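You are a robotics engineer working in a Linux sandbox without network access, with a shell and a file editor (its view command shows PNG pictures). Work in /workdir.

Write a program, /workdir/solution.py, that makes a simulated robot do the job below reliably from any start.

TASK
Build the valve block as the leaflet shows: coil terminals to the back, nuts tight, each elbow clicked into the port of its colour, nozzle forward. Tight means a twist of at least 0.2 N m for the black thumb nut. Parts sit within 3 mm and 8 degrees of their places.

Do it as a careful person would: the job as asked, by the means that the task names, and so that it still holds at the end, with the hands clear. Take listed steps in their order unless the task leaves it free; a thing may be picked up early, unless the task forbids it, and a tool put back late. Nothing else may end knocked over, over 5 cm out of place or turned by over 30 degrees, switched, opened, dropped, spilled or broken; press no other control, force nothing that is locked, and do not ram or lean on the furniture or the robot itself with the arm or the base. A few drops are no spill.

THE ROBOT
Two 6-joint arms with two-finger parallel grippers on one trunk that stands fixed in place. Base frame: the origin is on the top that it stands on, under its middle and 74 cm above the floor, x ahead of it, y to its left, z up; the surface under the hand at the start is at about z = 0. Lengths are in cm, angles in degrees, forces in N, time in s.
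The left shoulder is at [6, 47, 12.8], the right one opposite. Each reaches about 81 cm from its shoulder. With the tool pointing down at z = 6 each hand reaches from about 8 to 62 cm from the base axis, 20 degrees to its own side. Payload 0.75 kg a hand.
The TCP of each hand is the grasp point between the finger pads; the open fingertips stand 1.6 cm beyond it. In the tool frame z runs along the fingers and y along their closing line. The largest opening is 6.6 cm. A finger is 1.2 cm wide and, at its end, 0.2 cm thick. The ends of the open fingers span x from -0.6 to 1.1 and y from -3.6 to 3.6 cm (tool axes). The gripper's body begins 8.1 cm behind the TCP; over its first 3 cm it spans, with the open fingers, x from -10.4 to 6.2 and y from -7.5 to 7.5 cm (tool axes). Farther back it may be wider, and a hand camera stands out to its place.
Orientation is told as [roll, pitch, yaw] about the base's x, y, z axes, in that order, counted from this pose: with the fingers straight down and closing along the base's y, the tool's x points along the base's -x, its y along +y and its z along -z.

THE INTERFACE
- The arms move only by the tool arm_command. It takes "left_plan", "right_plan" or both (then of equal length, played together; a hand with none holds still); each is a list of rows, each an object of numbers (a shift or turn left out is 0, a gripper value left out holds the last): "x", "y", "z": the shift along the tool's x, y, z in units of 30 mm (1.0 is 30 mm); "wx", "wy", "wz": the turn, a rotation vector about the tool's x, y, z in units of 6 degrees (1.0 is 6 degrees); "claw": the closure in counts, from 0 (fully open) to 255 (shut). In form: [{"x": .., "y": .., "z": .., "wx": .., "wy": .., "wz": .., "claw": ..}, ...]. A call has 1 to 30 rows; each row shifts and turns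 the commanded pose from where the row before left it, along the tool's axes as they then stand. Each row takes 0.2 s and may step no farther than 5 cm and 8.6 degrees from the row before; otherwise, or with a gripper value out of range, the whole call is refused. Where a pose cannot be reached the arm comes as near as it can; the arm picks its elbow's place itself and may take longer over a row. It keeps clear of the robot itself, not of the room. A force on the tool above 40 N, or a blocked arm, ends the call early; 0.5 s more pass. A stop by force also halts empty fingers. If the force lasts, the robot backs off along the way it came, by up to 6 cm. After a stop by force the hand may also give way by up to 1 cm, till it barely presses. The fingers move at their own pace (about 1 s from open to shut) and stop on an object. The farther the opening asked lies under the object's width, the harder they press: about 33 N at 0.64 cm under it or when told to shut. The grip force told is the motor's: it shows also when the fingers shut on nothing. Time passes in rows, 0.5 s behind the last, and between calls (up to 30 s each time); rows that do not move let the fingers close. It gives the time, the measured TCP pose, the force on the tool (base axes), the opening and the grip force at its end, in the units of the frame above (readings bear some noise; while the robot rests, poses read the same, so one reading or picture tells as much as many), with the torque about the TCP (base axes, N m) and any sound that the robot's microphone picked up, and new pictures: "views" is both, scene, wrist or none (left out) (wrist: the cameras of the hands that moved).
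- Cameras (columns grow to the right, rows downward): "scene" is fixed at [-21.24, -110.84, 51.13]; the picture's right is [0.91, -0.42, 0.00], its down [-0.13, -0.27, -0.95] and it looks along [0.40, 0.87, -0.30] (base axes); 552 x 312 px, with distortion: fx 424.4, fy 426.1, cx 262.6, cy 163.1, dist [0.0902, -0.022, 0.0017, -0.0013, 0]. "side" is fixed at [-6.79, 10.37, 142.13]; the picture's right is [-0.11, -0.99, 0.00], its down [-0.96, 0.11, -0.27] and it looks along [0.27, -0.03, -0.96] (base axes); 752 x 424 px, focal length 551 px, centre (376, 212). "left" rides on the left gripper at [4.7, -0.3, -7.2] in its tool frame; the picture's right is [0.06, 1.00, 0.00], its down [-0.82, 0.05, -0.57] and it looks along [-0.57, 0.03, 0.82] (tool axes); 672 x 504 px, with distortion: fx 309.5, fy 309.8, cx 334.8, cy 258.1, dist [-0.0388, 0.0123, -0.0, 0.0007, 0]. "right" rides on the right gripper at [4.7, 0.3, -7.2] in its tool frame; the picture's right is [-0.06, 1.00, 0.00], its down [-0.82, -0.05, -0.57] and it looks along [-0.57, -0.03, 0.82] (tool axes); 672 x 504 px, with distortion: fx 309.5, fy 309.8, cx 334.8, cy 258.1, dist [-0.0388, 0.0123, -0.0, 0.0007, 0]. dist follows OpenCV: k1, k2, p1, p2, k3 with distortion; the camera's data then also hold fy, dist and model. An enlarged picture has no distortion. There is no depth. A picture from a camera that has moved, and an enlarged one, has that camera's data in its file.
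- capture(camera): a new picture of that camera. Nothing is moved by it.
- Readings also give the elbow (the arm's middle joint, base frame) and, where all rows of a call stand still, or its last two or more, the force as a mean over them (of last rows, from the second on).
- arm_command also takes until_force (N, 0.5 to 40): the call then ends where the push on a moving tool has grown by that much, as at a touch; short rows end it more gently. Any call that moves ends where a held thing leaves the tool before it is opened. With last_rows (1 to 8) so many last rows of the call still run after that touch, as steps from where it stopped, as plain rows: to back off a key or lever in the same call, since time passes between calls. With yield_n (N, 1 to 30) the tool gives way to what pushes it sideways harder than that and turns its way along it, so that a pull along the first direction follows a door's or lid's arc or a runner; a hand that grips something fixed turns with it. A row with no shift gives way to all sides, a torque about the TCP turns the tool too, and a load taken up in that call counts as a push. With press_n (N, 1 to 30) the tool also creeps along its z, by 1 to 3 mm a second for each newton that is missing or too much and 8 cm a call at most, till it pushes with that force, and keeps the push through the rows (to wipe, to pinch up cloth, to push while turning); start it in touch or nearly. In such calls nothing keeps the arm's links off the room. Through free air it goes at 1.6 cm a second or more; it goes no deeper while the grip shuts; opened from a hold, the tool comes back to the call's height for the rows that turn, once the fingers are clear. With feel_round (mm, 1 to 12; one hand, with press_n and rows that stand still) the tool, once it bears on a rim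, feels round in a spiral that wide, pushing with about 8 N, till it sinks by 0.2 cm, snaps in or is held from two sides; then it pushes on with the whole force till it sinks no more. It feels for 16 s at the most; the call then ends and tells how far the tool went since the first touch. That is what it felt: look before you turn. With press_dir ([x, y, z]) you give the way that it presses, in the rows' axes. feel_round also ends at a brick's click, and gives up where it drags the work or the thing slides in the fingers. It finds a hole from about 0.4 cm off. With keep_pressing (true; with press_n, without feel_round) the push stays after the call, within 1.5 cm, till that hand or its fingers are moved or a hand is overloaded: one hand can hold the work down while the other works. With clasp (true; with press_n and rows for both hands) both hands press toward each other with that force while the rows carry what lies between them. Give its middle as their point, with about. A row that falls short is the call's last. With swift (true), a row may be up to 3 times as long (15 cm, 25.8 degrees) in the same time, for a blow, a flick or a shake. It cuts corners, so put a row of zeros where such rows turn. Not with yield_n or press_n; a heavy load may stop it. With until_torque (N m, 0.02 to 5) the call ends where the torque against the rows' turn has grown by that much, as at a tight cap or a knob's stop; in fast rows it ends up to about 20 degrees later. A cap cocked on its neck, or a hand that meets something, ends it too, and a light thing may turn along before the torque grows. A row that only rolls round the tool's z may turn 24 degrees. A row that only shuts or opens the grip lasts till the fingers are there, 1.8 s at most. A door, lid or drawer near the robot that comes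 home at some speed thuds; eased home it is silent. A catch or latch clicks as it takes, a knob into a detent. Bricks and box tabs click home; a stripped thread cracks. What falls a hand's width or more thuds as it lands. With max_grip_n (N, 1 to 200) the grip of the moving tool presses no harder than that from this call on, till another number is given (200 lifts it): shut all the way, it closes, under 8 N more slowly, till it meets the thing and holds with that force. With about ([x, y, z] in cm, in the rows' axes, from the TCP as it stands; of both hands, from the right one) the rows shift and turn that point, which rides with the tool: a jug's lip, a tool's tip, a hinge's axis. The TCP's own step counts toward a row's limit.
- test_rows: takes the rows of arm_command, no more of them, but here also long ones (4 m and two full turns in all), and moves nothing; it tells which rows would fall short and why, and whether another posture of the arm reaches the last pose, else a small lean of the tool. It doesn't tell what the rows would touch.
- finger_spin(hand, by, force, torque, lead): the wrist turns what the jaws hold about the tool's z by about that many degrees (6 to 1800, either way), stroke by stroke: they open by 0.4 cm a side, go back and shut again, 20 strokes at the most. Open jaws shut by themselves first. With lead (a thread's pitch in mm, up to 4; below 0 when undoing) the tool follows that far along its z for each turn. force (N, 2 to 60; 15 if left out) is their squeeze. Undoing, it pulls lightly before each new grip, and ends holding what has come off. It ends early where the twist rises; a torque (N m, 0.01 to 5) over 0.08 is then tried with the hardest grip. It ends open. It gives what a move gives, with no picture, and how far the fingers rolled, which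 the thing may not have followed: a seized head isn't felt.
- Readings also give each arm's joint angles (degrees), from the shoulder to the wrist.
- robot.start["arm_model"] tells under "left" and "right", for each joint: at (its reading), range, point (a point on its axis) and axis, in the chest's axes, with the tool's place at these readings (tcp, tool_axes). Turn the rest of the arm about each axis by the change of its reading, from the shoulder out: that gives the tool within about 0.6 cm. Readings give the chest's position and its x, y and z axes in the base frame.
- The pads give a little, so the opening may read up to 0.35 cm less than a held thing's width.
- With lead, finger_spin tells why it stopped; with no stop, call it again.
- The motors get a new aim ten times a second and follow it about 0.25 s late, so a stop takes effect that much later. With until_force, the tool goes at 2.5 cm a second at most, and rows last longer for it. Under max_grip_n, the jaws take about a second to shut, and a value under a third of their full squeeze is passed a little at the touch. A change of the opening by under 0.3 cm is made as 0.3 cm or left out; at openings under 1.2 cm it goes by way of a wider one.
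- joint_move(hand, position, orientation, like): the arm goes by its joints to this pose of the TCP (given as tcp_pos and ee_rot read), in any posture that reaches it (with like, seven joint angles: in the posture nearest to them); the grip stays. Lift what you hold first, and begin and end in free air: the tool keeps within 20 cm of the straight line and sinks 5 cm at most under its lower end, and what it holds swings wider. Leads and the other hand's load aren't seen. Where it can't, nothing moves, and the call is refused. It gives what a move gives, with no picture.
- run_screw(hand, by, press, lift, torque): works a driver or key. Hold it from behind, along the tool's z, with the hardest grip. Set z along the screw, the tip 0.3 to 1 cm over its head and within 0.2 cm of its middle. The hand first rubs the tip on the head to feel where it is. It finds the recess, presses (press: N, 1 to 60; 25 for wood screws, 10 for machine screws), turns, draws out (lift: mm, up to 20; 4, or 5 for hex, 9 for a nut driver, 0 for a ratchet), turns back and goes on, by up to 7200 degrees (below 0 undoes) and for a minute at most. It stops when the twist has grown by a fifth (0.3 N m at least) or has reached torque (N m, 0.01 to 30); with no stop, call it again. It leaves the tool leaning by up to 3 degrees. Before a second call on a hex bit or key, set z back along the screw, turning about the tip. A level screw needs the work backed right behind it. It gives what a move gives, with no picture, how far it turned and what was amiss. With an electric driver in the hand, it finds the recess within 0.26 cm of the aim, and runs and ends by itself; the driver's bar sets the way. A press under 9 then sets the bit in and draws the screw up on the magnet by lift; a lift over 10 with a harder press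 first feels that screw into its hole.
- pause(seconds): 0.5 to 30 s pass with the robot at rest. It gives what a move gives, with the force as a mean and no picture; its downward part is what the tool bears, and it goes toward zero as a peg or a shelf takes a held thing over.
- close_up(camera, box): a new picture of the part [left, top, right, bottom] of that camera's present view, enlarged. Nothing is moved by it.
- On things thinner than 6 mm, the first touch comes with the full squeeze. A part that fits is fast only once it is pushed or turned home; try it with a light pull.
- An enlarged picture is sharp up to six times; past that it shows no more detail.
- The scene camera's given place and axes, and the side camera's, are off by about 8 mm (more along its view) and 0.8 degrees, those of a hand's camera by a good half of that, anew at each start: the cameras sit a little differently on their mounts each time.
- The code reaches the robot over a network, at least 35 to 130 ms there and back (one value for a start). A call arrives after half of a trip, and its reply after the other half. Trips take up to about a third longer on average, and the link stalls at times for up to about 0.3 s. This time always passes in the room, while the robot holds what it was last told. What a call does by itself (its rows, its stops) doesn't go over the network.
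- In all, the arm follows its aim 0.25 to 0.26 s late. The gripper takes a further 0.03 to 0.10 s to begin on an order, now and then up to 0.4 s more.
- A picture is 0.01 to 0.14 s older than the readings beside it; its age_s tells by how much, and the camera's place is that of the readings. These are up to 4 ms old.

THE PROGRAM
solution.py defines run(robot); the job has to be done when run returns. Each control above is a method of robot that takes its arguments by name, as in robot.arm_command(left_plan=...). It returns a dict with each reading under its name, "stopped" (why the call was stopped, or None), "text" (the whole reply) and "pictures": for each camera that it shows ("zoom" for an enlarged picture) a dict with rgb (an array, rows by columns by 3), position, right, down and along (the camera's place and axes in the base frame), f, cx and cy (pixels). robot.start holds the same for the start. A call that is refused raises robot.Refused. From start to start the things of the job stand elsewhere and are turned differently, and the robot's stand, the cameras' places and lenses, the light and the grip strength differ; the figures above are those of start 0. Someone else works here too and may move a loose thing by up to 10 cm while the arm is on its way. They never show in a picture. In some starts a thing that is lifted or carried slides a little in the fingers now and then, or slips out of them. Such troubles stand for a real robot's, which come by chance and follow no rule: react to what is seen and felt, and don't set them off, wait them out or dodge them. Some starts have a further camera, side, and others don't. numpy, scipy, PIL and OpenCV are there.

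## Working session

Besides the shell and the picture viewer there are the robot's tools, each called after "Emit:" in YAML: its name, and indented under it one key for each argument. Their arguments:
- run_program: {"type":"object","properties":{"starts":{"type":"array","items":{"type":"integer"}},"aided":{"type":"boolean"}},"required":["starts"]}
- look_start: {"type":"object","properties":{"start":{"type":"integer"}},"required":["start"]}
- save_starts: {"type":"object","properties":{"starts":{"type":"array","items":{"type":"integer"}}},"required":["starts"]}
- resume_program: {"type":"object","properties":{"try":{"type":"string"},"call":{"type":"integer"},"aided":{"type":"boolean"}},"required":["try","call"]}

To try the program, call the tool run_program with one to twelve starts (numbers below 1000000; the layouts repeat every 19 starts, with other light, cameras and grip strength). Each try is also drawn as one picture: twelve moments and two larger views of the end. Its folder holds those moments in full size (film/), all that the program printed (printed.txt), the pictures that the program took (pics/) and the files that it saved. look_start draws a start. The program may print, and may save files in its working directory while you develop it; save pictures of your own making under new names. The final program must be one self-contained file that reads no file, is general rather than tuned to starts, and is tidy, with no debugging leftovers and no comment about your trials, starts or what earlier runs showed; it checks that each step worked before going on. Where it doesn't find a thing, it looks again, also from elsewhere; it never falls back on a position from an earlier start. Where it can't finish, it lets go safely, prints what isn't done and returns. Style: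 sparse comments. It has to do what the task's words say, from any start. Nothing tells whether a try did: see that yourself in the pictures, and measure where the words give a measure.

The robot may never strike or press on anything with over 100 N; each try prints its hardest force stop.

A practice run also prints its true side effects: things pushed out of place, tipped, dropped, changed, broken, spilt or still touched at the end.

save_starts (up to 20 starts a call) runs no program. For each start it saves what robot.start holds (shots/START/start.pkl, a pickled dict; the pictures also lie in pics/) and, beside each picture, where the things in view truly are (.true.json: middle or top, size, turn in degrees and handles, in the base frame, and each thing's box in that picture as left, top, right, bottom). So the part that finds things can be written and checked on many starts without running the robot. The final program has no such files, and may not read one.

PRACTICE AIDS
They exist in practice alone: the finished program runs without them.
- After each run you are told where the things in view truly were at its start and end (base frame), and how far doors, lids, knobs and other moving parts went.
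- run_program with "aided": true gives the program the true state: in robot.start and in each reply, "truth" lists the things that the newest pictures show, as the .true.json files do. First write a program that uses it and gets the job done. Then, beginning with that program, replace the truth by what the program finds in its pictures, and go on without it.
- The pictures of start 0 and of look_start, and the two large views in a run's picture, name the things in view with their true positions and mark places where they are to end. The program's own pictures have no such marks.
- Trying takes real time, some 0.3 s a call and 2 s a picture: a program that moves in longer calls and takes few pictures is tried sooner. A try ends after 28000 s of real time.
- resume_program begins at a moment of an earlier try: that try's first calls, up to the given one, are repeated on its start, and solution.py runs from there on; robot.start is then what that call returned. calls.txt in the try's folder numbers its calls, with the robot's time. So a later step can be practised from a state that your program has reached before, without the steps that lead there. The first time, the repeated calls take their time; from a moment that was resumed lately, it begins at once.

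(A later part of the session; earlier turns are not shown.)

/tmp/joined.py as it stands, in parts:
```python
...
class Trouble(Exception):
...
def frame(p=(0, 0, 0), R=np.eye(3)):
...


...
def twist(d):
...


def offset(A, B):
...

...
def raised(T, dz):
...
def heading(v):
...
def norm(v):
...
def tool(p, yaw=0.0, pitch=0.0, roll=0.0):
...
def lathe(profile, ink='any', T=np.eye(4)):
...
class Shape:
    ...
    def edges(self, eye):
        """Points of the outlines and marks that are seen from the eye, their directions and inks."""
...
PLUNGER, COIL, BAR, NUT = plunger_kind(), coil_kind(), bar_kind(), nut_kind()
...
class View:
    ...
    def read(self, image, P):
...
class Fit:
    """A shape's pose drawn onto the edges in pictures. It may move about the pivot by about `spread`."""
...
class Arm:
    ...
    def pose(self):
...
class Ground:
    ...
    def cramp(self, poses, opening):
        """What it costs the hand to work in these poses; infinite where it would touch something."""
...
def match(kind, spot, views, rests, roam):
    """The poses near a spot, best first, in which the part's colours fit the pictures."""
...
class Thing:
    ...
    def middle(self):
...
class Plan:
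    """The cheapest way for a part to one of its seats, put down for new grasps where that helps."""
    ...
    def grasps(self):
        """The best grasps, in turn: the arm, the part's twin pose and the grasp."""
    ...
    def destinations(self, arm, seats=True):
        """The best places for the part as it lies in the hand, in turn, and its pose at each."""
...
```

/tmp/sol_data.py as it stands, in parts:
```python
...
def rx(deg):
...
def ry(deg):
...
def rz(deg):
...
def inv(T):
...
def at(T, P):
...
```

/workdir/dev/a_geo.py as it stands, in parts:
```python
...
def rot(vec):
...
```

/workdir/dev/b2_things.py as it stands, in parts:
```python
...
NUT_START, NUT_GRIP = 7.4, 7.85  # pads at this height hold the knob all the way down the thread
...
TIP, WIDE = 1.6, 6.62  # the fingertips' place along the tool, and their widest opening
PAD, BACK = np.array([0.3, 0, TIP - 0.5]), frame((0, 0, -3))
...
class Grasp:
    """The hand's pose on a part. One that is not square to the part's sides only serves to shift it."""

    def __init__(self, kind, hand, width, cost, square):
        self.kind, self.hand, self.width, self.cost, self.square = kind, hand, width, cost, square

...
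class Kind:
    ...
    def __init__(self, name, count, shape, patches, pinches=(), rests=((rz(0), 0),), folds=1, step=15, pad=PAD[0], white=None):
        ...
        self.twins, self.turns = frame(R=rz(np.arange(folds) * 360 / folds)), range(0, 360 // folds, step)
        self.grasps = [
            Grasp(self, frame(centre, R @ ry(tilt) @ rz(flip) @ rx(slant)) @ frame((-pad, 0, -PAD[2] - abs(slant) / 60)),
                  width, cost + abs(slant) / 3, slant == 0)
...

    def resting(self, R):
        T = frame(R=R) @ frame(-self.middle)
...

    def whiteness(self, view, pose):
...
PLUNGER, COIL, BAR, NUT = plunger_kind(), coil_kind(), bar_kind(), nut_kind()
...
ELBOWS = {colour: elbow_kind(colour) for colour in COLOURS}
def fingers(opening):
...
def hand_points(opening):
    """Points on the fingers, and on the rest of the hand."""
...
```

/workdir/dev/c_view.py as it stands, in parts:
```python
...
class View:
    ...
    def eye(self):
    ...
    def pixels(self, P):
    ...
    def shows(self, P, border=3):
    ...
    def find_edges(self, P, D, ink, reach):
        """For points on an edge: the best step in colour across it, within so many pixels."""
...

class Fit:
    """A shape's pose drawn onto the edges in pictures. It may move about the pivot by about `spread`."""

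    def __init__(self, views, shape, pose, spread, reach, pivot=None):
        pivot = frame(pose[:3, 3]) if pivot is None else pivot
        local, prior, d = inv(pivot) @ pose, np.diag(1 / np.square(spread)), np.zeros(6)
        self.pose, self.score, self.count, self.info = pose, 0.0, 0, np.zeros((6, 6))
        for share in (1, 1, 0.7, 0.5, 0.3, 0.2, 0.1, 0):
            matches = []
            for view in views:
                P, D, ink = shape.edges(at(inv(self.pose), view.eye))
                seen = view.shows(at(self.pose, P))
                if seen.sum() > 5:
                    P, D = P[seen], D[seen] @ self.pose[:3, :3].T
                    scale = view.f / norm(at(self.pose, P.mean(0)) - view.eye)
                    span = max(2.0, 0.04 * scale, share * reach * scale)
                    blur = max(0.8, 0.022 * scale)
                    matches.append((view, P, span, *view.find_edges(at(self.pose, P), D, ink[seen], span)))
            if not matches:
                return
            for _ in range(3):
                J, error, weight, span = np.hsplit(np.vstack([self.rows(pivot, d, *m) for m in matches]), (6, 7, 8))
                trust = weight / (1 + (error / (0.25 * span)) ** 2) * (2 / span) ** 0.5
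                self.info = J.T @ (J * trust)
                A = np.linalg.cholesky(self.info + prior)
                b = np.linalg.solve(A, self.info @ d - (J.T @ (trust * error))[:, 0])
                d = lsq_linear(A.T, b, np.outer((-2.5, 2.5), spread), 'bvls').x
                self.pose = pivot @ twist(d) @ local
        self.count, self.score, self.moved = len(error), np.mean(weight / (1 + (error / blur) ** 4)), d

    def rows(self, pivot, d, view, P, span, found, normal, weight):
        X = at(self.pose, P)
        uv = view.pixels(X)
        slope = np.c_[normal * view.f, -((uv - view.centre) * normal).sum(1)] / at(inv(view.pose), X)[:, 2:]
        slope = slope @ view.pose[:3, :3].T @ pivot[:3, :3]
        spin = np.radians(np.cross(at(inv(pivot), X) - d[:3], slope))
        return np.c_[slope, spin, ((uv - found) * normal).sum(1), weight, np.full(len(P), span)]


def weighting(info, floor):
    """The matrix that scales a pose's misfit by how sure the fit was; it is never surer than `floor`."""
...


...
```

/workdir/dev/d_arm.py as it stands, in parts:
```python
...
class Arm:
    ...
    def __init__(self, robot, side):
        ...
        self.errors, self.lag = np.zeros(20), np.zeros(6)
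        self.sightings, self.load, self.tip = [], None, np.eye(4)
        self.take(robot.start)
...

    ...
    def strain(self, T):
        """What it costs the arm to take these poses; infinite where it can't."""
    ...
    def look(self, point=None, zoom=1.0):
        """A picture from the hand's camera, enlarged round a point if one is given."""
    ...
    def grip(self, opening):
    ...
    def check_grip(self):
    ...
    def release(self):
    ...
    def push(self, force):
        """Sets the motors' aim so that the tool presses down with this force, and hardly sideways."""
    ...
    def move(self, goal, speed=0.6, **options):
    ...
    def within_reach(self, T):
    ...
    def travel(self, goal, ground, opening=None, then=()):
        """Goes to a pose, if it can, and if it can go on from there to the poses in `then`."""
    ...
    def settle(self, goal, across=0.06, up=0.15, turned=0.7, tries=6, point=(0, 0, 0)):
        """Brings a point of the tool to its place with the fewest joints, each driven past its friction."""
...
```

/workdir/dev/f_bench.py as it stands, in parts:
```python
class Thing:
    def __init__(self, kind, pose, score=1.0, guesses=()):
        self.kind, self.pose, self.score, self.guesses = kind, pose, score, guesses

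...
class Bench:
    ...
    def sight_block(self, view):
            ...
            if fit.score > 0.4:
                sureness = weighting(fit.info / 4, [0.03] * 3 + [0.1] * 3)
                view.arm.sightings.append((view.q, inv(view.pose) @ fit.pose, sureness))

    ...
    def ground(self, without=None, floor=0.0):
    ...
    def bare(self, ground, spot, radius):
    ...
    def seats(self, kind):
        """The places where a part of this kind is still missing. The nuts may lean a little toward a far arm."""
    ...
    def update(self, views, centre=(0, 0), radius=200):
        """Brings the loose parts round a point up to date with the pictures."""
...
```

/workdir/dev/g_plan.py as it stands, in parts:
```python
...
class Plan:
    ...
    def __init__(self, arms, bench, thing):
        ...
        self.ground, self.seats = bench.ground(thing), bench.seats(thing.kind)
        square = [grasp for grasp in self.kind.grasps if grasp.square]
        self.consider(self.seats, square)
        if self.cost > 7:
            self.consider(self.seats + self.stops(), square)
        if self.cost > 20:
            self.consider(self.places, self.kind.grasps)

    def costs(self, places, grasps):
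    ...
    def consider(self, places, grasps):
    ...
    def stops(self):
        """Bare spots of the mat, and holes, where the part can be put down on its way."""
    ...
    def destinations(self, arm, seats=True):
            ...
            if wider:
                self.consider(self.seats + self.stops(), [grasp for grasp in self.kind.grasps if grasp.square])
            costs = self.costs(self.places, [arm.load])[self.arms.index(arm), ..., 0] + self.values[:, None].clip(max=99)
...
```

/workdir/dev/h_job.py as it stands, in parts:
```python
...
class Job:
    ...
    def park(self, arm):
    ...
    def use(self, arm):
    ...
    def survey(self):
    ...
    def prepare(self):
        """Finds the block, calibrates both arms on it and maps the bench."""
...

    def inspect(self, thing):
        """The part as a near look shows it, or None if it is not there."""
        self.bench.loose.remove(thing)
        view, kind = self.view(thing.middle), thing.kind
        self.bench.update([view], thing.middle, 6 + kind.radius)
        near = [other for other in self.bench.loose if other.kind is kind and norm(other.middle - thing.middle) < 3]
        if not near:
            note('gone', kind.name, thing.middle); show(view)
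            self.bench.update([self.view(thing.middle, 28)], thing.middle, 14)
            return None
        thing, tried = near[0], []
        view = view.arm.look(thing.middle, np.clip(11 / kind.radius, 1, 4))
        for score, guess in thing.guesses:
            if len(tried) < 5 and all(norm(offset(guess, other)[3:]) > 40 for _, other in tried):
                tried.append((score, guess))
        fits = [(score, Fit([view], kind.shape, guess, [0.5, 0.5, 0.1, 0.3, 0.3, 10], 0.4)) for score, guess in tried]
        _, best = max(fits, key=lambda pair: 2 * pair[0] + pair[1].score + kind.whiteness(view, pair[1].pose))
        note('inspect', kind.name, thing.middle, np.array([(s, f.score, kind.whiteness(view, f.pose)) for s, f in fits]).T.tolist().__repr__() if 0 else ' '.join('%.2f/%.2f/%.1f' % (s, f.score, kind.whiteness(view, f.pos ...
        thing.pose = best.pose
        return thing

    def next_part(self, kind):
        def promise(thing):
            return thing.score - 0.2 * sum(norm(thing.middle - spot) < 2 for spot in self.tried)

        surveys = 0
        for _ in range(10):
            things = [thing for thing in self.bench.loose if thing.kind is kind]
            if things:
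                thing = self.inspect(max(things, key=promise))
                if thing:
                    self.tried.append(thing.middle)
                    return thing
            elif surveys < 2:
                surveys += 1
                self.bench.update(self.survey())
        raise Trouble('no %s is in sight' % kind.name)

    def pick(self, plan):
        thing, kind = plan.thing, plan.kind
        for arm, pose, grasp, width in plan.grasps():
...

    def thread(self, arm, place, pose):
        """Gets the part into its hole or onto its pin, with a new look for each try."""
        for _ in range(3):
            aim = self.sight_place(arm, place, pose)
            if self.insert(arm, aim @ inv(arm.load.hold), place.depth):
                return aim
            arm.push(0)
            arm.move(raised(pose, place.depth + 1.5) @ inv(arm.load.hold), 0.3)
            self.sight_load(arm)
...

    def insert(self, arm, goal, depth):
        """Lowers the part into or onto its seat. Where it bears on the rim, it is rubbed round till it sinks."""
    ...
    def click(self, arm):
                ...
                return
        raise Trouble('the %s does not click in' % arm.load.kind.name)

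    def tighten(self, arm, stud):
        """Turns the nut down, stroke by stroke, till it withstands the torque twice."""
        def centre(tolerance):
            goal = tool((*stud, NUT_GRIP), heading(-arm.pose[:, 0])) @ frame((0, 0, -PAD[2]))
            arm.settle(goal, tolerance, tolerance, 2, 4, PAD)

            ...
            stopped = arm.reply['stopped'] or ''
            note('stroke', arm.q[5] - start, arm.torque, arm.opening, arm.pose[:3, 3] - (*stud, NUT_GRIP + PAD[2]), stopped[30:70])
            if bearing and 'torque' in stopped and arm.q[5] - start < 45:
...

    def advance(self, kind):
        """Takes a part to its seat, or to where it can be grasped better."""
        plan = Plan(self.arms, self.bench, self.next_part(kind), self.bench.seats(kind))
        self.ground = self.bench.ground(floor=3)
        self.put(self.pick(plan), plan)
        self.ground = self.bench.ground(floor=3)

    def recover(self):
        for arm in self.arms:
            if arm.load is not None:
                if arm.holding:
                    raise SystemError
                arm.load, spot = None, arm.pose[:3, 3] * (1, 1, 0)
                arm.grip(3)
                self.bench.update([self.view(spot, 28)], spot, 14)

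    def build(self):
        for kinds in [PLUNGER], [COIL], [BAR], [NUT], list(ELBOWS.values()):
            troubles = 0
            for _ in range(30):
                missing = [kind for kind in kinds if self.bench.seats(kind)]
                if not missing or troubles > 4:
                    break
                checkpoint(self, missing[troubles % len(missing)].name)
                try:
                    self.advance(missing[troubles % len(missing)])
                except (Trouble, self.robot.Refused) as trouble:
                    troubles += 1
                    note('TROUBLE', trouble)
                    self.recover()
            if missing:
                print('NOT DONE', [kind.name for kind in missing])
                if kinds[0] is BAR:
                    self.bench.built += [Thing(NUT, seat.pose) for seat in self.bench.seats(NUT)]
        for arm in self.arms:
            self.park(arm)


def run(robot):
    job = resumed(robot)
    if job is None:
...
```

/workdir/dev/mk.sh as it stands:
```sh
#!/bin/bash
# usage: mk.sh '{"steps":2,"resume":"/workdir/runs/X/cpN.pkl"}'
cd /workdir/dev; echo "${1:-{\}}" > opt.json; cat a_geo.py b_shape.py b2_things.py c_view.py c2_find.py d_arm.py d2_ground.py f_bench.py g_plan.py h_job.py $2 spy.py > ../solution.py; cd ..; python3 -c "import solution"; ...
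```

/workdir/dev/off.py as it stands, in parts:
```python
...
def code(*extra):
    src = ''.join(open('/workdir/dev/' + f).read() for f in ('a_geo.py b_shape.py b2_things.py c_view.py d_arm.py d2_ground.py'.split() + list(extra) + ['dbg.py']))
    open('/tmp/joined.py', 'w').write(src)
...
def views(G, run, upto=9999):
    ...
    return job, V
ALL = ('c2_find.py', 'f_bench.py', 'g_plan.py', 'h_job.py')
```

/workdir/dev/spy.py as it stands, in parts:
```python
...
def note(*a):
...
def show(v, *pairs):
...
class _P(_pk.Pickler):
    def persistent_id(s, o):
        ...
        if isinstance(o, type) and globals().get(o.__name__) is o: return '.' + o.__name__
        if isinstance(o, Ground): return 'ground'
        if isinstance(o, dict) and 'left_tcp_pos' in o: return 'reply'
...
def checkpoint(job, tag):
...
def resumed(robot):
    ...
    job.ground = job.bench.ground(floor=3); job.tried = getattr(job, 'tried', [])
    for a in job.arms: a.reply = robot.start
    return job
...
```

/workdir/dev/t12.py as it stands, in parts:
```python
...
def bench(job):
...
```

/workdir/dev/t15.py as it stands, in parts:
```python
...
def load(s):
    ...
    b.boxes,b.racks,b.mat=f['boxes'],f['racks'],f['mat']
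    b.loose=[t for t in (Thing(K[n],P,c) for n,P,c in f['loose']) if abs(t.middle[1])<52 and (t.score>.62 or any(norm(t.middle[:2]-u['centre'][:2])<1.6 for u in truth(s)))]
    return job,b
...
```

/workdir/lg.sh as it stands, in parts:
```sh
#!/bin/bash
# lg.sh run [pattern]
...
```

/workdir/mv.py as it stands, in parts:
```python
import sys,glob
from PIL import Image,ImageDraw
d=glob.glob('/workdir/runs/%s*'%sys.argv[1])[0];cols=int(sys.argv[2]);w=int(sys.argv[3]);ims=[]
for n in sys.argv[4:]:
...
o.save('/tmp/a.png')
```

```bash
cd /workdir/dev; python3 - <<'E'
def sub(f,a,b,n=1):
    s=open(f).read(); assert s.count(a)>=1,(f,a); open(f,'w').write(s.replace(a,b) if n==0 else s.replace(a,b,n))
s=open('b2_things.py').read(); i=s.index('        self.grasps = [\n'); j=s.index('    def resting')
s=s[:i]+'''        self.grasps = [Grasp(self, frame(centre, R @ ry(tilt) @ rz(flip)) @ frame((-pad, 0, -PAD[2])), width, cost)
                       for centre, R, width, cost in pinches for tilt in (175, 185, *range(0, 360, 10)) for flip in (0, 180)]

'''+s[j:]
s=s.replace("def __init__(self, kind, hand, width, cost, square):","def __init__(self, kind, hand, width, cost, square=True):")
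open('b2_things.py','w').write(s)
sub('g_plan.py',"""        square = [grasp for grasp in self.kind.grasps if grasp.square]
        self.consider(self.seats, square)
        if self.cost > 7:
            self.consider(self.seats + self.stops(), square)
        if self.cost > 20:
            self.consider(self.places, self.kind.grasps)
""","""        self.consider(self.seats, self.kind.grasps)
        if self.cost > 7:
            self.consider(self.seats + self.stops(), self.kind.grasps)
        if self.cost > 25:
            self.consider(self.places, self.kind.grasps + list(self.slanting()))

    def slanting(self):
        \"\"\"Grasps for a part that lies awkwardly: they lean sideways, and stay high enough to clear the mat.\"\"\"
        for grasp, slant in itertools.product(self.kind.grasps, (0, 6, -6, 12, -12)):
            H = self.thing.pose @ grasp.hand @ frame(PAD, rx(slant)) @ frame(-PAD)
            lift = max(0.05 - at(H, hand_points(grasp.width + 1)[0])[:, 2].min(), 0) if H[2, 2] < -0.6 else np.inf
            if lift < 0.45:
                cost = grasp.cost + abs(slant) / 3 + 5 * lift
                yield Grasp(self.kind, inv(self.thing.pose) @ raised(H, lift), grasp.width, cost, square=False)
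""")
sub('g_plan.py',"[grasp for grasp in self.kind.grasps if grasp.square])","self.kind.grasps)")
sub('t15.py',"abs(t.middle[1])<52 and (t.score>.62","(t.score>.62 and abs(t.middle[1])<52")
E
(python3 t15.py 2 3 4 5 6 8 > /tmp/o1 2>&1 & python3 t15.py 12 14 15 16 17 18 > /tmp/o2 2>&1; wait); cat /tmp/o1 /tmp/o2
```

```text
2 p0 p1 p2 p7 c3 c4 c2 c8* b2 n1 n15* e12R e22* e13R e12R 13s
3 p0 p0 p0 p0 c1 c1 c1 c4 b2 n1 n5L e22R e23R e23* e13R 17s
4 p2 p0 p0 p0 c1 c2 c2 c5 b16* n8* n1 e31* e18* e12R e18* 23s
5 p0 p0 p0 p1 c1 c1 c2 c1 b4 n9* n1 e26R e19* e19* e12R 20s
6 p1 p0 p0 p0 c9 c1 c6 c2 b15*/ n2 n1 e19* e19* e19* e20* 20s
8 p1 p0 p2 p3 c1 c3 c3 c11 b15*/ n1 n16* e19* e12R e18* e18* 19s
12 p0 p0 p1 p2 c1 c2 c3 c7* b15*/ n1 n5* e22* e18* e12R e17* 27s
14 p0 p0 p0 p1 c10 c5 c1 c3 b3 n1 n6* e26*/ e18* e12R e17* 22s
15 p4 p0 p0 p0 c2 c1 c3 c2 b4 n9* n1 e31* e18* e18* e12R 23s
16 p0 p1 p1 p1 c1 c1 c2 c2 b2 n1 n5* e29* e21* e1 e1 19s
17 p2 p0 p0 p1 c9 c1 c3 c2 b14* n1 n8* e31* e20* e13R e1 20s
18 p0 p1 p0 p2 c13 c10* c2 c2 b22*/ n7* n2 e26* e18* e14R e18* 19s
```

```bash
cd /workdir/runs; python3 - <<'E'
import re,collections,glob
S=collections.defaultdict(list)
for d in glob.glob('033_start*'):
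    k=None
    for l in open(d+'/spy.txt'):
        m=re.match(r'\s+# \d+ === checkpoint (.*)',l)
        if m: k=m.group(1).split()[-1]
        m=re.match(r'\s+# \d+ (hover|in hand|target|left) ([\d.]+)',l)
        if m: S[(m.group(1),k)].append(float(m.group(2)))
for k in sorted(S): v=sorted(S[k]);print(k,len(v),v[:3],v[len(v)//2],v[-1])
E
grep -E "# [0-9]+ (left|===)" 033_start7/spy.txt | cut -c1-70 | paste - - | sed 's/  */ /g' | head -30
```

```text
('hover', 'bar') 3 [0.86, 0.86, 0.87] 0.86 0.87
('hover', 'coil') 14 [0.54, 0.64, 0.68] 0.74 0.97
('hover', 'elbow') 31 [0.64, 0.65, 0.76] 0.95 0.99
('hover', 'nut') 8 [0.47, 0.5, 0.6] 0.65 0.79
('hover', 'plunger') 27 [0.27, 0.46, 0.46] 0.78 0.93
('in hand', 'bar') 6 [0.63, 0.74, 0.75] 0.75 0.8
('in hand', 'coil') 26 [0.58, 0.6, 0.61] 0.68 0.75
('in hand', 'elbow') 62 [0.53, 0.57, 0.61] 0.9 0.99
('in hand', 'nut') 16 [0.43, 0.46, 0.48] 0.52 0.63
('in hand', 'plunger') 48 [0.36, 0.52, 0.54] 0.78 0.96
('left', 'bar') 3 [0.62, 0.65, 0.66] 0.65 0.66
('left', 'coil') 13 [0.56, 0.56, 0.57] 0.6 0.89
('left', 'elbow') 31 [0.46, 0.5, 0.53] 0.67 0.98
('left', 'nut') 8 [0.4, 0.43, 0.47] 0.49 0.63
('left', 'plunger') 23 [0.15, 0.21, 0.26] 0.38 0.75
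('target', 'bar') 3 [0.89, 0.92, 0.96] 0.92 0.96
('target', 'coil') 12 [0.85, 0.88, 0.88] 0.9 0.94
('target', 'elbow') 24 [0.87, 0.9, 0.9] 0.94 0.98
('target', 'nut') 6 [0.94, 0.94, 0.95] 0.96 0.97
('target', 'plunger') 13 [0.86, 0.86, 0.86] 0.87 0.88
 # 82 === checkpoint plunger	 # 106 left 0.59 [ 0.03 0.16 -0.38 1.43 1.18 1.42]
 # 106 === checkpoint plunger	 # 128 left 0.68 [ 0.06 -0.04 -0.16 1.29 1.04 1.03]
 # 128 === checkpoint plunger	 # 150 left 0.74 [-0.14 -0.08 -0.3 0.57 1.59 1.35]
 # 150 === checkpoint plunger	 # 177 left 0.21 [-0.06 -0.12 -0.02 -1.75 0.04 0.62]
 # 177 === checkpoint plunger	 # 199 left 0.75 [ 0.11 0.08 -0.19 0.64 1.57 -0.07]
 # 199 === checkpoint plunger	 # 221 left 0.66 [ 0.26 -0.04 -0. 0.59 0.86 0.38]
 # 221 === checkpoint plunger	 # 247 left 0.34 [ 0.01 0.05 -0.17 0.75 -0.07 0.02]
 # 247 === checkpoint plunger	 # 254 === checkpoint plunger
 # 258 === checkpoint plunger	 # 277 left 0.5 [-0.1 0.05 0.07 -0.92 -1.01 0.55]
 # 277 === checkpoint plunger	 # 304 left 0.38 [-0.03 0.09 0.23 2.17 -1.76 -0.24]
 # 304 === checkpoint plunger	 # 336 left 0.15 [-0.04 -0.08 -0.19 -0.17 -0.03 -0.64]
 # 336 === checkpoint coil	 # 368 left 0.64 [ 0.01 0.03 0. -0.11 0.01 -0.52]
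 # 368 === checkpoint coil	 # 402 left 0.58 [-0.02 0.03 -0.01 -0.33 0.34 -1.64]
 # 402 === checkpoint coil	 # 430 left 0.89 [-0. 0.01 0.02 -0.23 0.24 -0. ]
 # 430 === checkpoint coil	 # 458 left 0.61 [ 0.02 0.02 -0. -0.26 0.29 -0.21]
 # 458 === checkpoint bar	 # 489 left 0.66 [-0.05 0.03 0.06 -0.12 -0.2 -0.03]
 # 489 === checkpoint nut	 # 560 left 0.47 [-0. 0.03 -0.03 -0.95 0.3 19.38]
 # 560 === checkpoint nut	 # 634 left 0.47 [-0.03 -0.01 0.04 -0.56 -0.08 10.16]
 # 634 === checkpoint red elbow	 # 656 left 0.92 [-0.16 0.12 0.14 -0.21 0.3 0.14]
 # 656 === checkpoint red elbow	 # 684 left 0.7 [-0. 0.02 -0.02 0.3 0.48 -1.15]
 # 684 === checkpoint red elbow	 # 718 left 0.56 [ 0.03 0. 0.01 0.22 -0.51 -0.65]
 # 718 === checkpoint yellow elbow	 # 747 left 0.7 [ 0.02 -0.01 -0.01 0.12 0.08 -0.94]
 # 747 === checkpoint yellow elbow	 # 778 left 0.58 [-0. -0.03 -0.01 0.31 0.18 0.24]
 # 778 === checkpoint green elbow	 # 810 left 0.5 [ 0.02 0.04 -0.03 0.01 0.33 -1.04]
 # 810 === checkpoint green elbow	 # 840 left 0.57 [ 0.03 -0. -0.01 0.09 0.17 -0.37]
 # 840 === checkpoint blue elbow	 # 870 left 0.74 [-0. -0. -0.01 -0.29 0.06 -0.45]
 # 870 === checkpoint blue elbow	 # 901 left 0.6 [ 0.03 0.01 0.03 0.07 -0.49 0.35]
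```

```bash
cd /workdir; ./lg.sh 033_start7 '#' 130 | sed -n 1,32p; python3 mv.py 033_start7 4 330 106 177 247 336 368 489 560 718
```

```text
 # 82 === checkpoint plunger
 # 88 inspect plunger [21.8 25.52 1.35] 0.90/0.60/0.0 [ 0.17 -0.04 -0.02 0.06 -0.78 3.22]
 # 90 pick left cost 0.26 tilt 0.79 width 1.02 2.82
 # 91 hover 0.85 [-0.06 -0.02 -0.11 -0.41 0.63 11.61]
 # 97 gripped [ 0.09 0.01 0.03 -0.43 0.5 -0.2 ] 0.86 1.02 [ 1.9 -3. 0.3]
 # 99 in hand 0.7 [ 0.35 -0.02 -0.32 -0.97 -3.16 -0.17]
 # 102 in hand 0.76 [-0.18 0.03 0.28 0.58 3.02 0.06]
 # 106 left 0.59 [ 0.03 0.16 -0.38 1.43 1.18 1.42]
 # 106 === checkpoint plunger
 # 110 inspect plunger [20. 18.28 1.35] 0.86/0.46/0.0 [ 0.11 -0.07 -0.1 -0.05 -0.45 38.33]
 # 112 pick left cost 0.25 tilt 0.44 width 1.02 2.82
 # 113 hover 0.79 [-0.08 -0.05 -0. -0.53 0.39 5.28]
 # 119 gripped [-0.13 0.06 -0.12 0.04 -0.33 0.29] 0.86 1.02 [ 0. -0.6 2.8]
 # 121 in hand 0.66 [ 0.37 -0.02 -0.62 0.28 -2.86 -0.02]
 # 124 in hand 0.82 [-0.26 0.03 0.49 0.42 4.75 -0.02]
 # 128 left 0.68 [ 0.06 -0.04 -0.16 1.29 1.04 1.03]
 # 128 === checkpoint plunger
 # 132 inspect plunger [22.52 12.92 1.35] 0.83/0.87/0.0 [ 0.07 -0.02 -0.14 -0.1 -0.08 -5.38]
 # 134 pick left cost 0.25 tilt 0.13 width 1.02 2.82
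 # 135 hover 0.85 [ 0.02 -0.04 0.01 -0.22 -0. 3.15]
 # 141 gripped [-0. -0.04 0.05 0.39 0.53 0.13] 0.85 1.02 [0.2 0.2 1.2]
 # 143 in hand 0.74 [ 0.36 -0.01 -0.45 -0.4 -4.3 -0.06]
 # 146 in hand 0.78 [-0.23 0.03 0.39 0.37 3.84 0.02]
 # 150 left 0.74 [-0.14 -0.08 -0.3 0.57 1.59 1.35]
 # 150 === checkpoint plunger
 # 154 inspect plunger [31.8 32. 1.35] 0.91/0.39/0.0 [ 0.19 0.04 -0.21 0.35 -0.92 7.63]
 # 156 pick left cost 0.27 tilt 0.99 width 1.02 2.82
 # 157 hover 0.73 [-0.08 -0.11 0.09 -0.41 0.52 -8.6 ]
 # 160 gripped [-0.01 0.07 0. 0.08 -0.11 -0.5 ] 0.85 1.02 [-1.4 0.9 0. ]
 # 162 in hand 0.87 [-0.05 0.01 -0.26 0.29 1.64 -0.04]
 # 165 in hand 0.8 [-0.01 0. 0.02 -0. -0.04 -0.04]
 # 166 target 0.88 485 [-0. -0.01 0.03 -0. -0.07 0.03]
```

View /tmp/a.png

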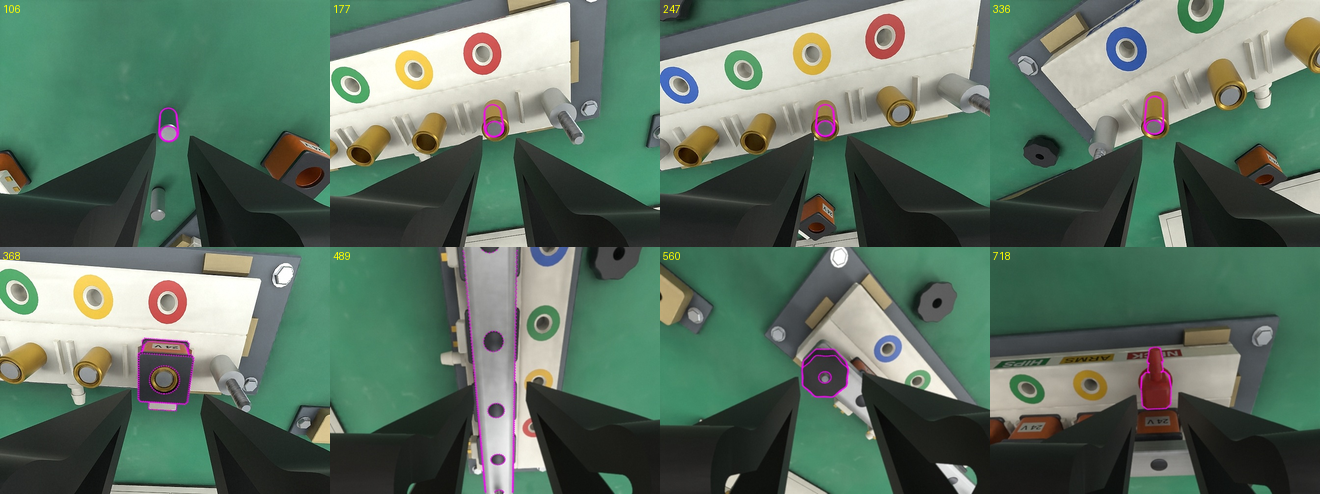

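```bash
cd /workdir/dev; cat > t25.py <<'E'
from off import *
exec(code(*ALL))
import re
for run in '033_start7','033_start10','033_start9':
    L=open('/workdir/runs/%s/spy.txt'%run).read().split('=== checkpoint coil')[0]
    ns=[(int(n),np.array(m.split(),float)) for n,m in re.findall(r'# (\d+) in hand [\d.]+ \[(.*)\]',L)]
    V=views(globals(),run,ns[-1][0]+1)
    for n,d in ns[::2][:7]:
        v=V[n];piv=v.hand@frame(PAD);start=piv@inv(twist(d))@inv(piv)@v.fits[0]
        f=Fit([v],PLUNGER.shape,start,[0.3, 0.03, 0.2, 0.5, 3, 0.5],0.3,piv)
        print(run,n,d[[0,2,4]],'->',f.moved[[0,2,4]].round(2),round(f.score,2))
E
python3 t25.py; cd ..; python3 mv.py 033_start7 4 330 99 102 121 162
```

```text
033_start7 99 [ 0.35 -0.32 -3.16] -> [ 0.18 -0.08  2.42] 0.8
033_start7 121 [ 0.37 -0.62 -2.86] -> [ 0.03 -0.12  2.04] 0.84
033_start7 143 [ 0.36 -0.45 -4.3 ] -> [ 0.41 -0.5  -2.45] 0.68
033_start7 162 [-0.05 -0.26  1.64] -> [-0.06 -0.23  1.59] 0.82
033_start7 192 [ 0.5  -0.48 -4.14] -> [ 0.54 -0.5  -2.04] 0.72
033_start7 213 [ 0.53 -0.73  0.58] -> [ 0.34 -0.5   3.58] 0.6
033_start7 233 [ 0.06 -0.1  -0.3 ] -> [ 0.11 -0.14  2.19] 0.84
033_start10 97 [ 0.21 -0.3  -0.57] -> [ 0.22 -0.3   0.53] 0.69
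033_start10 117 [ 0.13 -0.41 -1.99] -> [ 0.14 -0.44 -2.1 ] 0.69
033_start10 136 [-0.08 -0.05  1.83] -> [-0.08 -0.05  1.83] 0.81
033_start10 165 [ 0.  -0.1 -0.1] -> [ 0.03 -0.13  1.86] 0.82
033_start10 198 [ 0.33 -0.55 -1.24] -> [ 0.17 -0.32  1.05] 0.68
033_start10 218 [ 0.05 -0.17  1.45] -> [ 0.05 -0.18  1.44] 0.86
033_start10 252 [-0.07 -0.1   1.18] -> [-0.08 -0.08  1.13] 0.75
033_start9 114 [ 0.03 -0.11  1.66] -> [ 0.05 -0.14  1.57] 0.84
033_start9 163 [-0.04 -0.59  0.57] -> [-0.02 -0.5   6.21] 0.36
033_start9 182 [ 0.19 -0.22 -1.93] -> [ 0.09 -0.04  1.94] 0.81
033_start9 213 [-0.48  1.42  2.86] -> [-0.02  0.5  -2.36] 0.44
```

View /tmp/a.png

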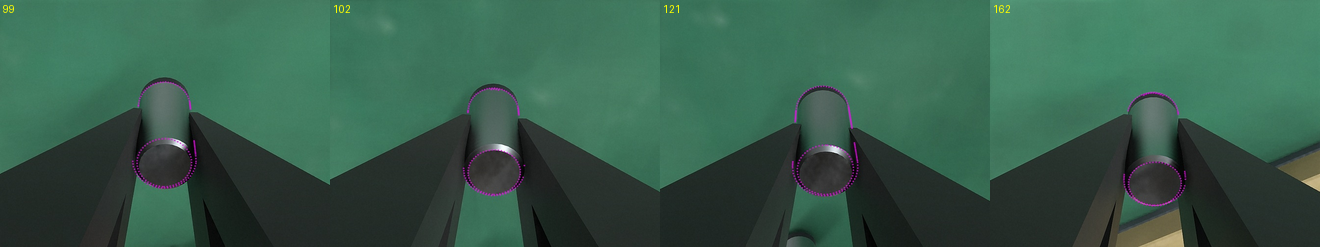

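```bash
cd /workdir/dev; python3 - <<'E'
s=open('c_view.py').read(); i=s.index('class Fit:'); j=s.index('def weighting')
s=s[:i]+'''class Fit:
    """A shape's pose drawn onto the edges in pictures. It may move about the pivot by about `spread`.

    A small thing's size in the picture says little about its distance, so a seventh number takes that up."""

    def __init__(self, views, shape, pose, spread, reach, pivot=None):
        pivot = frame(pose[:3, 3]) if pivot is None else pivot
        self.pose, self.score, self.count, self.info = pose, 0.0, 0, np.zeros((7, 7))
        points = at(pose, shape.edges(at(inv(pose), views[0].eye))[0])
        if len(points) < 6:
            return
        self.ray = points.mean(0) - views[0].eye
        spread = np.r_[spread, 0.025 / norm(np.cross(points - points.mean(0), self.ray / norm(self.ray))).mean()]
        local, prior, d = inv(pivot) @ pose, np.diag(1 / np.square(spread)), np.zeros(7)
        for share in (1, 1, 0.7, 0.5, 0.3, 0.2, 0.1, 0):
            matches = []
            for view in views:
                T = frame(d[6] * self.ray) @ self.pose
                P, D, ink = shape.edges(at(inv(T), view.eye))
                seen = view.shows(at(T, P))
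                if seen.sum() > 5:
                    P, D = P[seen], D[seen] @ T[:3, :3].T
                    scale = view.f / norm(at(T, P.mean(0)) - view.eye)
                    span = max(2.0, 0.04 * scale, share * reach * scale)
                    blur = max(0.8, 0.022 * scale)
                    matches.append((view, P, span, *view.find_edges(at(T, P), D, ink[seen], span)))
            if not matches:
                return
            for _ in range(3):
                J, error, weight, span = np.hsplit(np.vstack([self.rows(pivot, d, *m) for m in matches]), (7, 8, 9))
                trust = weight / (1 + (error / (0.25 * span)) ** 2) * (2 / span) ** 0.5
                self.info = J.T @ (J * trust)
                A = np.linalg.cholesky(self.info + prior)
                b = np.linalg.solve(A, self.info @ d - (J.T @ (trust * error))[:, 0])
                d = lsq_linear(A.T, b, np.outer((-2.5, 2.5), spread), 'bvls').x
                self.pose = pivot @ twist(d) @ local
        self.count, self.score, self.moved = len(error), np.mean(weight / (1 + (error / blur) ** 4)), d

    def rows(self, pivot, d, view, P, span, found, normal, weight):
        X = at(self.pose, P)
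        uv = view.pixels(X + d[6] * self.ray)
        slope = np.c_[normal * view.f, -((uv - view.centre) * normal).sum(1)] / at(inv(view.pose), X)[:, 2:]
        slope = slope @ view.pose[:3, :3].T
        shift = slope @ pivot[:3, :3]
        spin = np.radians(np.cross(at(inv(pivot), X) - d[:3], shift))
        return np.c_[shift, spin, slope @ self.ray, ((uv - found) * normal).sum(1), weight, np.full(len(P), span)]


'''+s[j:]
s=s.replace("self.count, self.info = pose, 0.0, 0, np.zeros((7, 7))","self.count, self.info, self.moved = pose, 0.0, 0, np.zeros((7, 7)), np.zeros(7)")
open('c_view.py','w').write(s)
s=open('f_bench.py').read().replace("weighting(fit.info / 4,","weighting(fit.info[:6, :6] / 4,"); open('f_bench.py','w').write(s)
E
sed -i 's/f.moved\[\[0,2,4\]\]/f.moved[[0,2,4,6]]/' t25.py; python3 t25.py
```

```text
033_start7 99 [ 0.35 -0.32 -3.16] -> [ 0.15 -0.01  2.41 -0.01] 0.8
033_start7 121 [ 0.37 -0.62 -2.86] -> [ 0.14 -0.19 -3.07 -0.06] 0.68
033_start7 143 [ 0.36 -0.45 -4.3 ] -> [ 0.21 -0.14 -2.77 -0.05] 0.7
033_start7 162 [-0.05 -0.26  1.64] -> [-0.12 -0.12  1.58 -0.01] 0.82
033_start7 192 [ 0.5  -0.48 -4.14] -> [ 0.32 -0.14 -2.4  -0.05] 0.73
033_start7 213 [ 0.53 -0.73  0.58] -> [ 0.32 -0.31 -2.16 -0.09] 0.71
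033_start7 233 [ 0.06 -0.1  -0.3 ] -> [ 0.06 -0.06  2.18 -0.01] 0.84
033_start10 97 [ 0.21 -0.3  -0.57] -> [ 0.1  -0.07  0.51 -0.03] 0.69
033_start10 117 [ 0.13 -0.41 -1.99] -> [ 0.   -0.15 -2.18 -0.04] 0.69
033_start10 136 [-0.08 -0.05  1.83] -> [-0.09 -0.04  1.83 -0.  ] 0.81
033_start10 165 [ 0.  -0.1 -0.1] -> [-0.01 -0.05  1.86 -0.01] 0.82
033_start10 198 [ 0.33 -0.55 -1.24] -> [ 0.11 -0.14 -1.49 -0.06] 0.65
033_start10 218 [ 0.05 -0.17  1.45] -> [-0.   -0.07  1.43 -0.01] 0.86
033_start10 252 [-0.07 -0.1   1.18] -> [-0.09 -0.04  1.13 -0.  ] 0.75
033_start9 114 [ 0.03 -0.11  1.66] -> [-0.01 -0.04  1.55 -0.01] 0.84
033_start9 163 [-0.04 -0.59  0.57] -> [-0.15 -0.39 -1.86 -0.14] 0.74
033_start9 182 [ 0.19 -0.22 -1.93] -> [ 0.07 -0.    1.93 -0.  ] 0.82
033_start9 213 [-0.48  1.42  2.86] -> [0.01 0.35 0.98 0.12] 0.32
```

```bash
cd /workdir/dev; python3 - <<'E'
s=open('h_job.py').read()
i=s.index('    def inspect(self'); j=s.index('    def thread(self')
s=s[:i]+'''    def inspect(self, thing):
        """The part as a near look shows it, or None if it is not there."""
        self.bench.loose.remove(thing)
        view, kind = self.view(thing.middle), thing.kind
        self.bench.update([view], thing.middle, 6 + kind.radius)
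        near = [other for other in self.bench.loose if other.kind is kind and norm(other.middle - thing.middle) < 3]
        if not near:
            note('gone', kind.name, thing.middle); show(view)
            self.bench.update([self.view(thing.middle, 28)], thing.middle, 14)
            return None
        thing, tried = near[0], []
        view = view.arm.look(thing.middle, np.clip(11 / kind.radius, 1, 4))
        for score, guess in thing.guesses:
            if len(tried) < 5 and all(norm(offset(guess, other)[3:]) > 40 for _, other in tried):
                tried.append((score, guess))
        fits = [(score, Fit([view], kind.shape, guess, [0.5, 0.5, 0.1, 0.3, 0.3, 10], 0.4)) for score, guess in tried]
        _, best = max(fits, key=lambda pair: 2 * pair[0] + pair[1].score + kind.whiteness(view, pair[1].pose))
        note('inspect', kind.name, thing.middle, ' '.join('%.2f/%.2f/%.1f' % (s, f.score, kind.whiteness(view, f.pose)) for s, f in fits), best.moved); show(view, (kind.shape, best.pose))
        if best.score < 0.25:
            self.bench.loose.remove(thing)
            return None
        thing.pose = best.pose
        return thing

    def next_part(self, kind):
        def promise(thing):
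            return thing.score - 0.2 * sum(norm(thing.middle - spot) < 2 for spot in self.tried)

        surveys = 0
        for _ in range(10):
            things = [thing for thing in self.bench.loose if thing.kind is kind]
            if things:
                thing = max(things, key=promise)
                thing = thing if thing.sure else self.inspect(thing)
                if thing:
                    self.tried.append(thing.middle)
                    thing.sure = False
                    return thing
            elif surveys < 2:
                surveys += 1
                self.bench.update(self.survey())
        raise Trouble('no %s is in sight' % kind.name)

    def pick(self, plan):
        thing, kind = plan.thing, plan.kind
        for arm, pose, grasp in plan.grasps():
            goal = pose @ grasp.hand
            opening = min(grasp.width + np.array([1.8, 1.4, 1]), key=lambda w: plan.ground.cramp(goal[None], w)[0])
            if self.use(arm).travel(goal @ BACK, self.ground, opening, [goal]):
                break
        note('pick', arm.side, 'cost', plan.cost, 'tilt', np.degrees(np.arccos(-goal[2, 2])), 'width', grasp.width, opening, grasp.square)
        view = arm.look(at(pose, kind.middle), np.clip(6 / kind.radius, 1, 4))
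        fit = Fit([view], kind.shape, pose, [0.4, 0.4, 0.1, 0.3, 0.3, 5], 0.6)
        note('hover', fit.score, fit.moved); show(view, (kind.shape, fit.pose))
        if fit.score < 0.3:
            raise Trouble('the %s is not where it was' % kind.name)
        goal = fit.pose @ grasp.hand
        near = goal @ frame((0, 0, at(grasp.hold, kind.points)[:, 2].min().clip(0, TIP) - TIP - 0.3))
        arm.move(near)
        arm.settle(near, 0.15, 0.25, 1.5, 3, PAD)
        arm.move(goal, 0.3)
        arm.settle(goal, 0.2, 0.15, 1.5, 2, PAD)
        if arm.force[2] > 7:
            arm.push(3)
        miss = offset(goal, arm.pose)
        arm.grip(0)
        note('gripped', miss, arm.opening, grasp.width, arm.force)
        if arm.reply['stopped'] or not -0.4 < arm.opening - grasp.width < 0.2:
            arm.grip(opening)
            arm.move(arm.pose @ BACK)
            raise Trouble('the fingers did not get the %s' % kind.name)
        self.bench.loose.remove(thing)
        arm.load = Grasp(kind, grasp.hand @ twist(miss * (1, 0, 1, 0, 1, 0)), grasp.width, 0, grasp.square)
        arm.trail = [thing.middle]
        arm.move(arm.within_reach(raised(arm.pose, 3)))
        self.sight_load(arm)
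        return arm

    def sight_load(self, arm):
        """Finds how the part lies between the fingers."""
        arm.check_grip()
        kind, hold = arm.load.kind, arm.load.hold
        view = arm.look(at(arm.pose @ hold, kind.middle), np.clip(5 / kind.radius, 1, 4))
        pads, spread = view.hand @ frame(PAD), [0.3, 0.03, 0.2, 0.5 if arm.load.square else 4, 3, 0.5]
        fit = Fit([view], kind.shape, view.hand @ hold, spread, 0.3, pads)
        if fit.score < 0.5:
            slides = [pads @ frame((x, 0, z), ry(tilt)) @ frame(-PAD) @ hold
                      for x, z in ((0, 0), (0.5, 0.3), (-0.5, -0.3)) for tilt in (0, 12, -12, 25, -25)]
            best = max((Fit([view], kind.shape, T, spread, 0.3, pads) for T in slides), key=lambda fit: fit.score)
            note('slid?', fit.score, best.score, offset(pads, best.pose @ inv(hold) @ frame(PAD)))
            fit = best if best.score > fit.score + 0.1 else fit
        note('in hand', fit.score, fit.moved); show(view, (kind.shape, fit.pose))
        if fit.score > 0.25:
            arm.load.hand = inv(fit.pose) @ view.hand
        arm.trail = [at(arm.pose, PAD)]

    def sight_place(self, view, place, pose):
        """The pose for the part, as this picture shows the block or the rack."""
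        if place.fixture is None:
            return pose
        (shape, T), screens, load = place.fixture, view.screens, view.arm.load
        things = self.bench.built + self.bench.loose + [Thing(load.kind, view.hand @ load.hold)] * bool(load) if load else self.bench.built + self.bench.loose
        view.screens = screens + [(thing.pose, solid) for thing in things for solid in thing.kind.shape.solids]
        fit = Fit([view], shape, T, [0.15, 0.15, 0.1, 0.3, 0.3, 0.5], 0.3, frame(pose[:3, 3]))
        view.screens = screens
        note('target', fit.score, fit.count, fit.moved); show(view, (shape, fit.pose))
        return fit.pose @ inv(T) @ pose if fit.score > 0.4 else pose

    def put(self, arm, plan, seats=True):
        load, kind = arm.load, plan.kind
        for place, pose in plan.destinations(arm, seats):
            if arm.travel(raised(pose, place.depth + 1.5) @ load.hand, self.ground, then=[pose @ load.hand]):
                break
        note('put', 'final' if place.final else 'stop', pose[:3, 3], place.depth, place.cost)
        self.sight_load(arm)
        self.placing = place, pose
        if place.depth:
            aim = self.thread(arm, place, pose)
        else:
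            arm.move(pose @ load.hand)
        if place.final and kind is NUT:
            self.tighten(arm, aim)
        elif place.final and kind in ELBOWS.values():
            self.click(arm)
        if place.depth:
            arm.push(2)
        arm.release()
        if not self.confirm(arm, kind, place, pose, True):
            raise Trouble('the %s is not where it was put' % kind.name)

    def confirm(self, arm, kind, place, pose, finished):
        """Looks whether the part stands at a place, and notes it as built in or as loose."""
        for distance in None, 15:
            view = self.view(pose[:3, 3], distance) if distance else arm.look(at(pose, kind.middle), 1.5)
            aim = self.sight_place(view, place, pose)
            if kind is PLUNGER and place.final:
                view.screens = view.screens + [(aim @ frame((0, 0, -place.drop)), PLUNGER_SLEEVE)]
            fits = [Fit([view], kind.shape, raised(aim, dz), [0.1, 0.1, 0.3, 1, 1, 10], 0.4, frame(aim[:3, 3]))
                    for dz in {-place.drop, 0.4 * place.final}]
            fit = max(fits, key=lambda fit: fit.score)
            height = fit.pose[2, 3] - aim[2, 3] + place.drop
            note('left', fit.score, height, fit.moved, [round(f.score, 2) for f in fits]); show(view, (kind.shape, fit.pose))
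            if fit.score > 0.35:
                break
        else:
            return False
        home = height < 0.3 and (finished or kind in (PLUNGER, COIL, BAR))
        if place.final and (home or finished and kind is NUT):
            self.bench.built.append(Thing(kind, raised(pose, -place.drop)))
        else:
            self.bench.loose.append(Thing(kind, raised(pose, height * place.final - place.drop), sure=True))
        return True

'''+s[j:]
s=s.replace("        things = self.bench.built + self.bench.loose + [Thing(load.kind, view.hand @ load.hold)] * bool(load) if load else self.bench.built + self.bench.loose\n","        things = self.bench.built + self.bench.loose + ([Thing(load.kind, view.hand @ load.hold)] if load else [])\n")
s=s.replace("""            aim = self.sight_place(arm, place, pose)
            if self.insert(arm, aim @ inv(arm.load.hold), place.depth):""","""            aim = self.sight_place(arm.look(), place, pose)
            if self.insert(arm, aim @ arm.load.hand, place.depth):""")
s=s.replace("place.depth + 1.5) @ inv(arm.load.hold), 0.3)","place.depth + 1.5) @ arm.load.hand, 0.3)")
s=s.replace("""        raise Trouble('the %s does not click in' % arm.load.kind.name)
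""","""        note('TROUBLE', 'no click')
""")
s=s.replace("def tighten(self, arm, stud):","def tighten(self, arm, seat):")
s=s.replace("""            goal = tool((*stud, NUT_GRIP), heading(-arm.pose[:, 0])) @ frame((0, 0, -PAD[2]))
""","""            goal = seat @ tool((0, 0, NUT_GRIP + PAD[2] - NUT_START), heading(-(inv(seat) @ arm.pose)[:, 0]))
""")
s=s.replace("arm.pose[:3, 3] - (*stud, NUT_GRIP + PAD[2])","at(inv(seat), arm.pose[:3, 3]) - (0, 0, NUT_GRIP + PAD[2] - NUT_START)")
i=s.index('    def advance(self')
s=s[:i]+'''    def advance(self, kind):
        """Takes a part to its seat, or to where it can be grasped better."""
        self.placing = None
        self.plan = Plan(self.arms, self.bench, self.next_part(kind))
        self.ground = self.bench.ground(floor=3)
        self.put(self.pick(self.plan), self.plan)

    def recover(self):
        """Puts down what a hand still holds, and looks for what it has lost."""
        for arm in self.arms:
            if arm.holding:
                try:
                    self.put(arm, self.plan, seats=False)
                except (Trouble, self.robot.Refused) as trouble:
                    note('TROUBLE', 'again', trouble)
            if arm.holding:
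                arm.move(raised(arm.pose, 2 - arm.pose[2, 3]), 0.3, until_force=6)
                arm.release()
            if arm.trail:
                kind, trail = self.plan.kind, arm.trail + [at(arm.pose, PAD)]
                if arm.load:
                    arm.release()
                arm.trail = []
                if self.placing and self.confirm(arm, kind, *self.placing, False):
                    continue
                for spot in np.linspace(trail[0], trail[-1], int(norm(trail[0] - trail[-1]) / 15 + 1.7)) * (1, 1, 0):
                    self.bench.update([self.view(spot, 26)], spot, 14)

    def build(self):
        for kinds in [PLUNGER], [COIL], [BAR], [NUT], list(ELBOWS.values()):
            tries = dict.fromkeys(kinds, 0)
            while missing := [kind for kind in kinds if self.bench.seats(kind)]:
                kind = min(missing, key=lambda kind: tries[kind] // 6)
                if tries[kind] > 8 + 2 * kind.count:
                    raise Trouble('gave up on the ' + kind.name)
                tries[kind] += 1
                checkpoint(self, kind.name)
                try:
                    self.advance(kind)
                except (Trouble, self.robot.Refused) as trouble:
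                    note('TROUBLE', trouble)
                    try:
                        self.recover()
                    except (Trouble, self.robot.Refused) as trouble:
                        note('TROUBLE', 'in recovery', trouble)
                self.ground = self.bench.ground(floor=3)
        for arm in self.arms:
            self.park(arm)


def run(robot):
    job = resumed(robot)
    if job is None:
        job = Job(robot)
        job.prepare()
    try:
        job.build()
    except Trouble as trouble:
        print('NOT DONE', trouble)
'''
s=s.replace("""        if not self.confirm(arm, kind, place, pose, True):
            raise Trouble('the %s is not where it was put' % kind.name)
""","""        self.placing = None
        if not self.confirm(arm, kind, place, pose, True):
            raise Trouble('the %s is not where it was put' % kind.name)
        arm.trail = []
""")
open('h_job.py','w').write(s)
def sub(f,a,b,n=1):
    s=open(f).read(); assert s.count(a)>=1,(f,a); open(f,'w').write(s.replace(a,b) if n==0 else s.replace(a,b,n))
sub('f_bench.py',"""guesses=()):
        self.kind, self.pose, self.score, self.guesses = kind, pose, score, guesses""","""guesses=(), sure=False):
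        self.kind, self.pose, self.score, self.guesses, self.sure = kind, pose, score, guesses, sure""")
sub('d_arm.py',"self.sightings, self.load, self.tip = [], None, np.eye(4)","self.sightings, self.trail, self.load, self.tip = [], [], None, np.eye(4)")
sub('b2_things.py',"HOLES = ","PLUNGER_SLEEVE = lathe([(0.736, 0), (0.736, 2.3)])\nHOLES = ")
sub('spy.py',"    for a in job.arms: a.reply = robot.start","    for a in job.arms: a.reply = robot.start; a.trail = getattr(a, 'trail', [])\n    for t in job.bench.loose: t.sure = getattr(t, 'sure', False)")
sub('spy.py',"        if isinstance(o, Ground): return 'ground'","        if isinstance(o, (Ground, Plan)): return 'ground'")
E
cat > x4.py <<'E'


def _build(self):
    spots = []
    g = self.bench.ground()
    for spot in sorted(itertools.product(range(14, 46, 2), range(-36, 37, 2)), key=lambda p: -p[1]):
        if all(norm(np.subtract(spot, o)) > 8 for o in spots) and self.bench.bare(g, spot, 4.5): spots.append(spot)
    for kind, tilt, h in (PLUNGER, 0, 2), (PLUNGER, 0, 5), (PLUNGER, 50, 1.5), (COIL, 0, 6), (COIL, 55, 2), (NUT, 0, 6), (NUT, 55, 4):
        thing = self.next_part(kind); plan = Plan(self.arms, self.bench, thing); arm = self.pick(plan)
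        spot = min(spots, key=lambda p: norm(np.subtract(p, arm.chain.shoulder[:2] + (25, -arm.sign * 15)))); spots.remove(spot)
        R = rot(-tilt * rz(heading(np.r_[spot, 0] - arm.chain.shoulder))[:, 1])
        c = [frame((*spot, h), R @ rz(y)) @ arm.load.hand for y in range(0, 360, 30)]
        c = min(c, key=lambda T: arm.strain(T) + self.bench.ground().cramp(T[None], 3)[0])
        arm.travel(c, self.ground); arm.grip(arm.load.width + 1.5); arm.load = None; arm.move(arm.pose @ BACK)
        p = np.r_[spot, 0.5]
        v = self.view(p, 17); show(v); note('DROP', kind.name, tilt, h, spot)
        show(v.arm.look(p, 2.5))
        self.ground = self.bench.ground(floor=4)
Job.build = _build
E
./mk.sh '{"resume":"/workdir/runs/033_start7/cp82.pkl"}' x4.py
```

```text
(no output)
```

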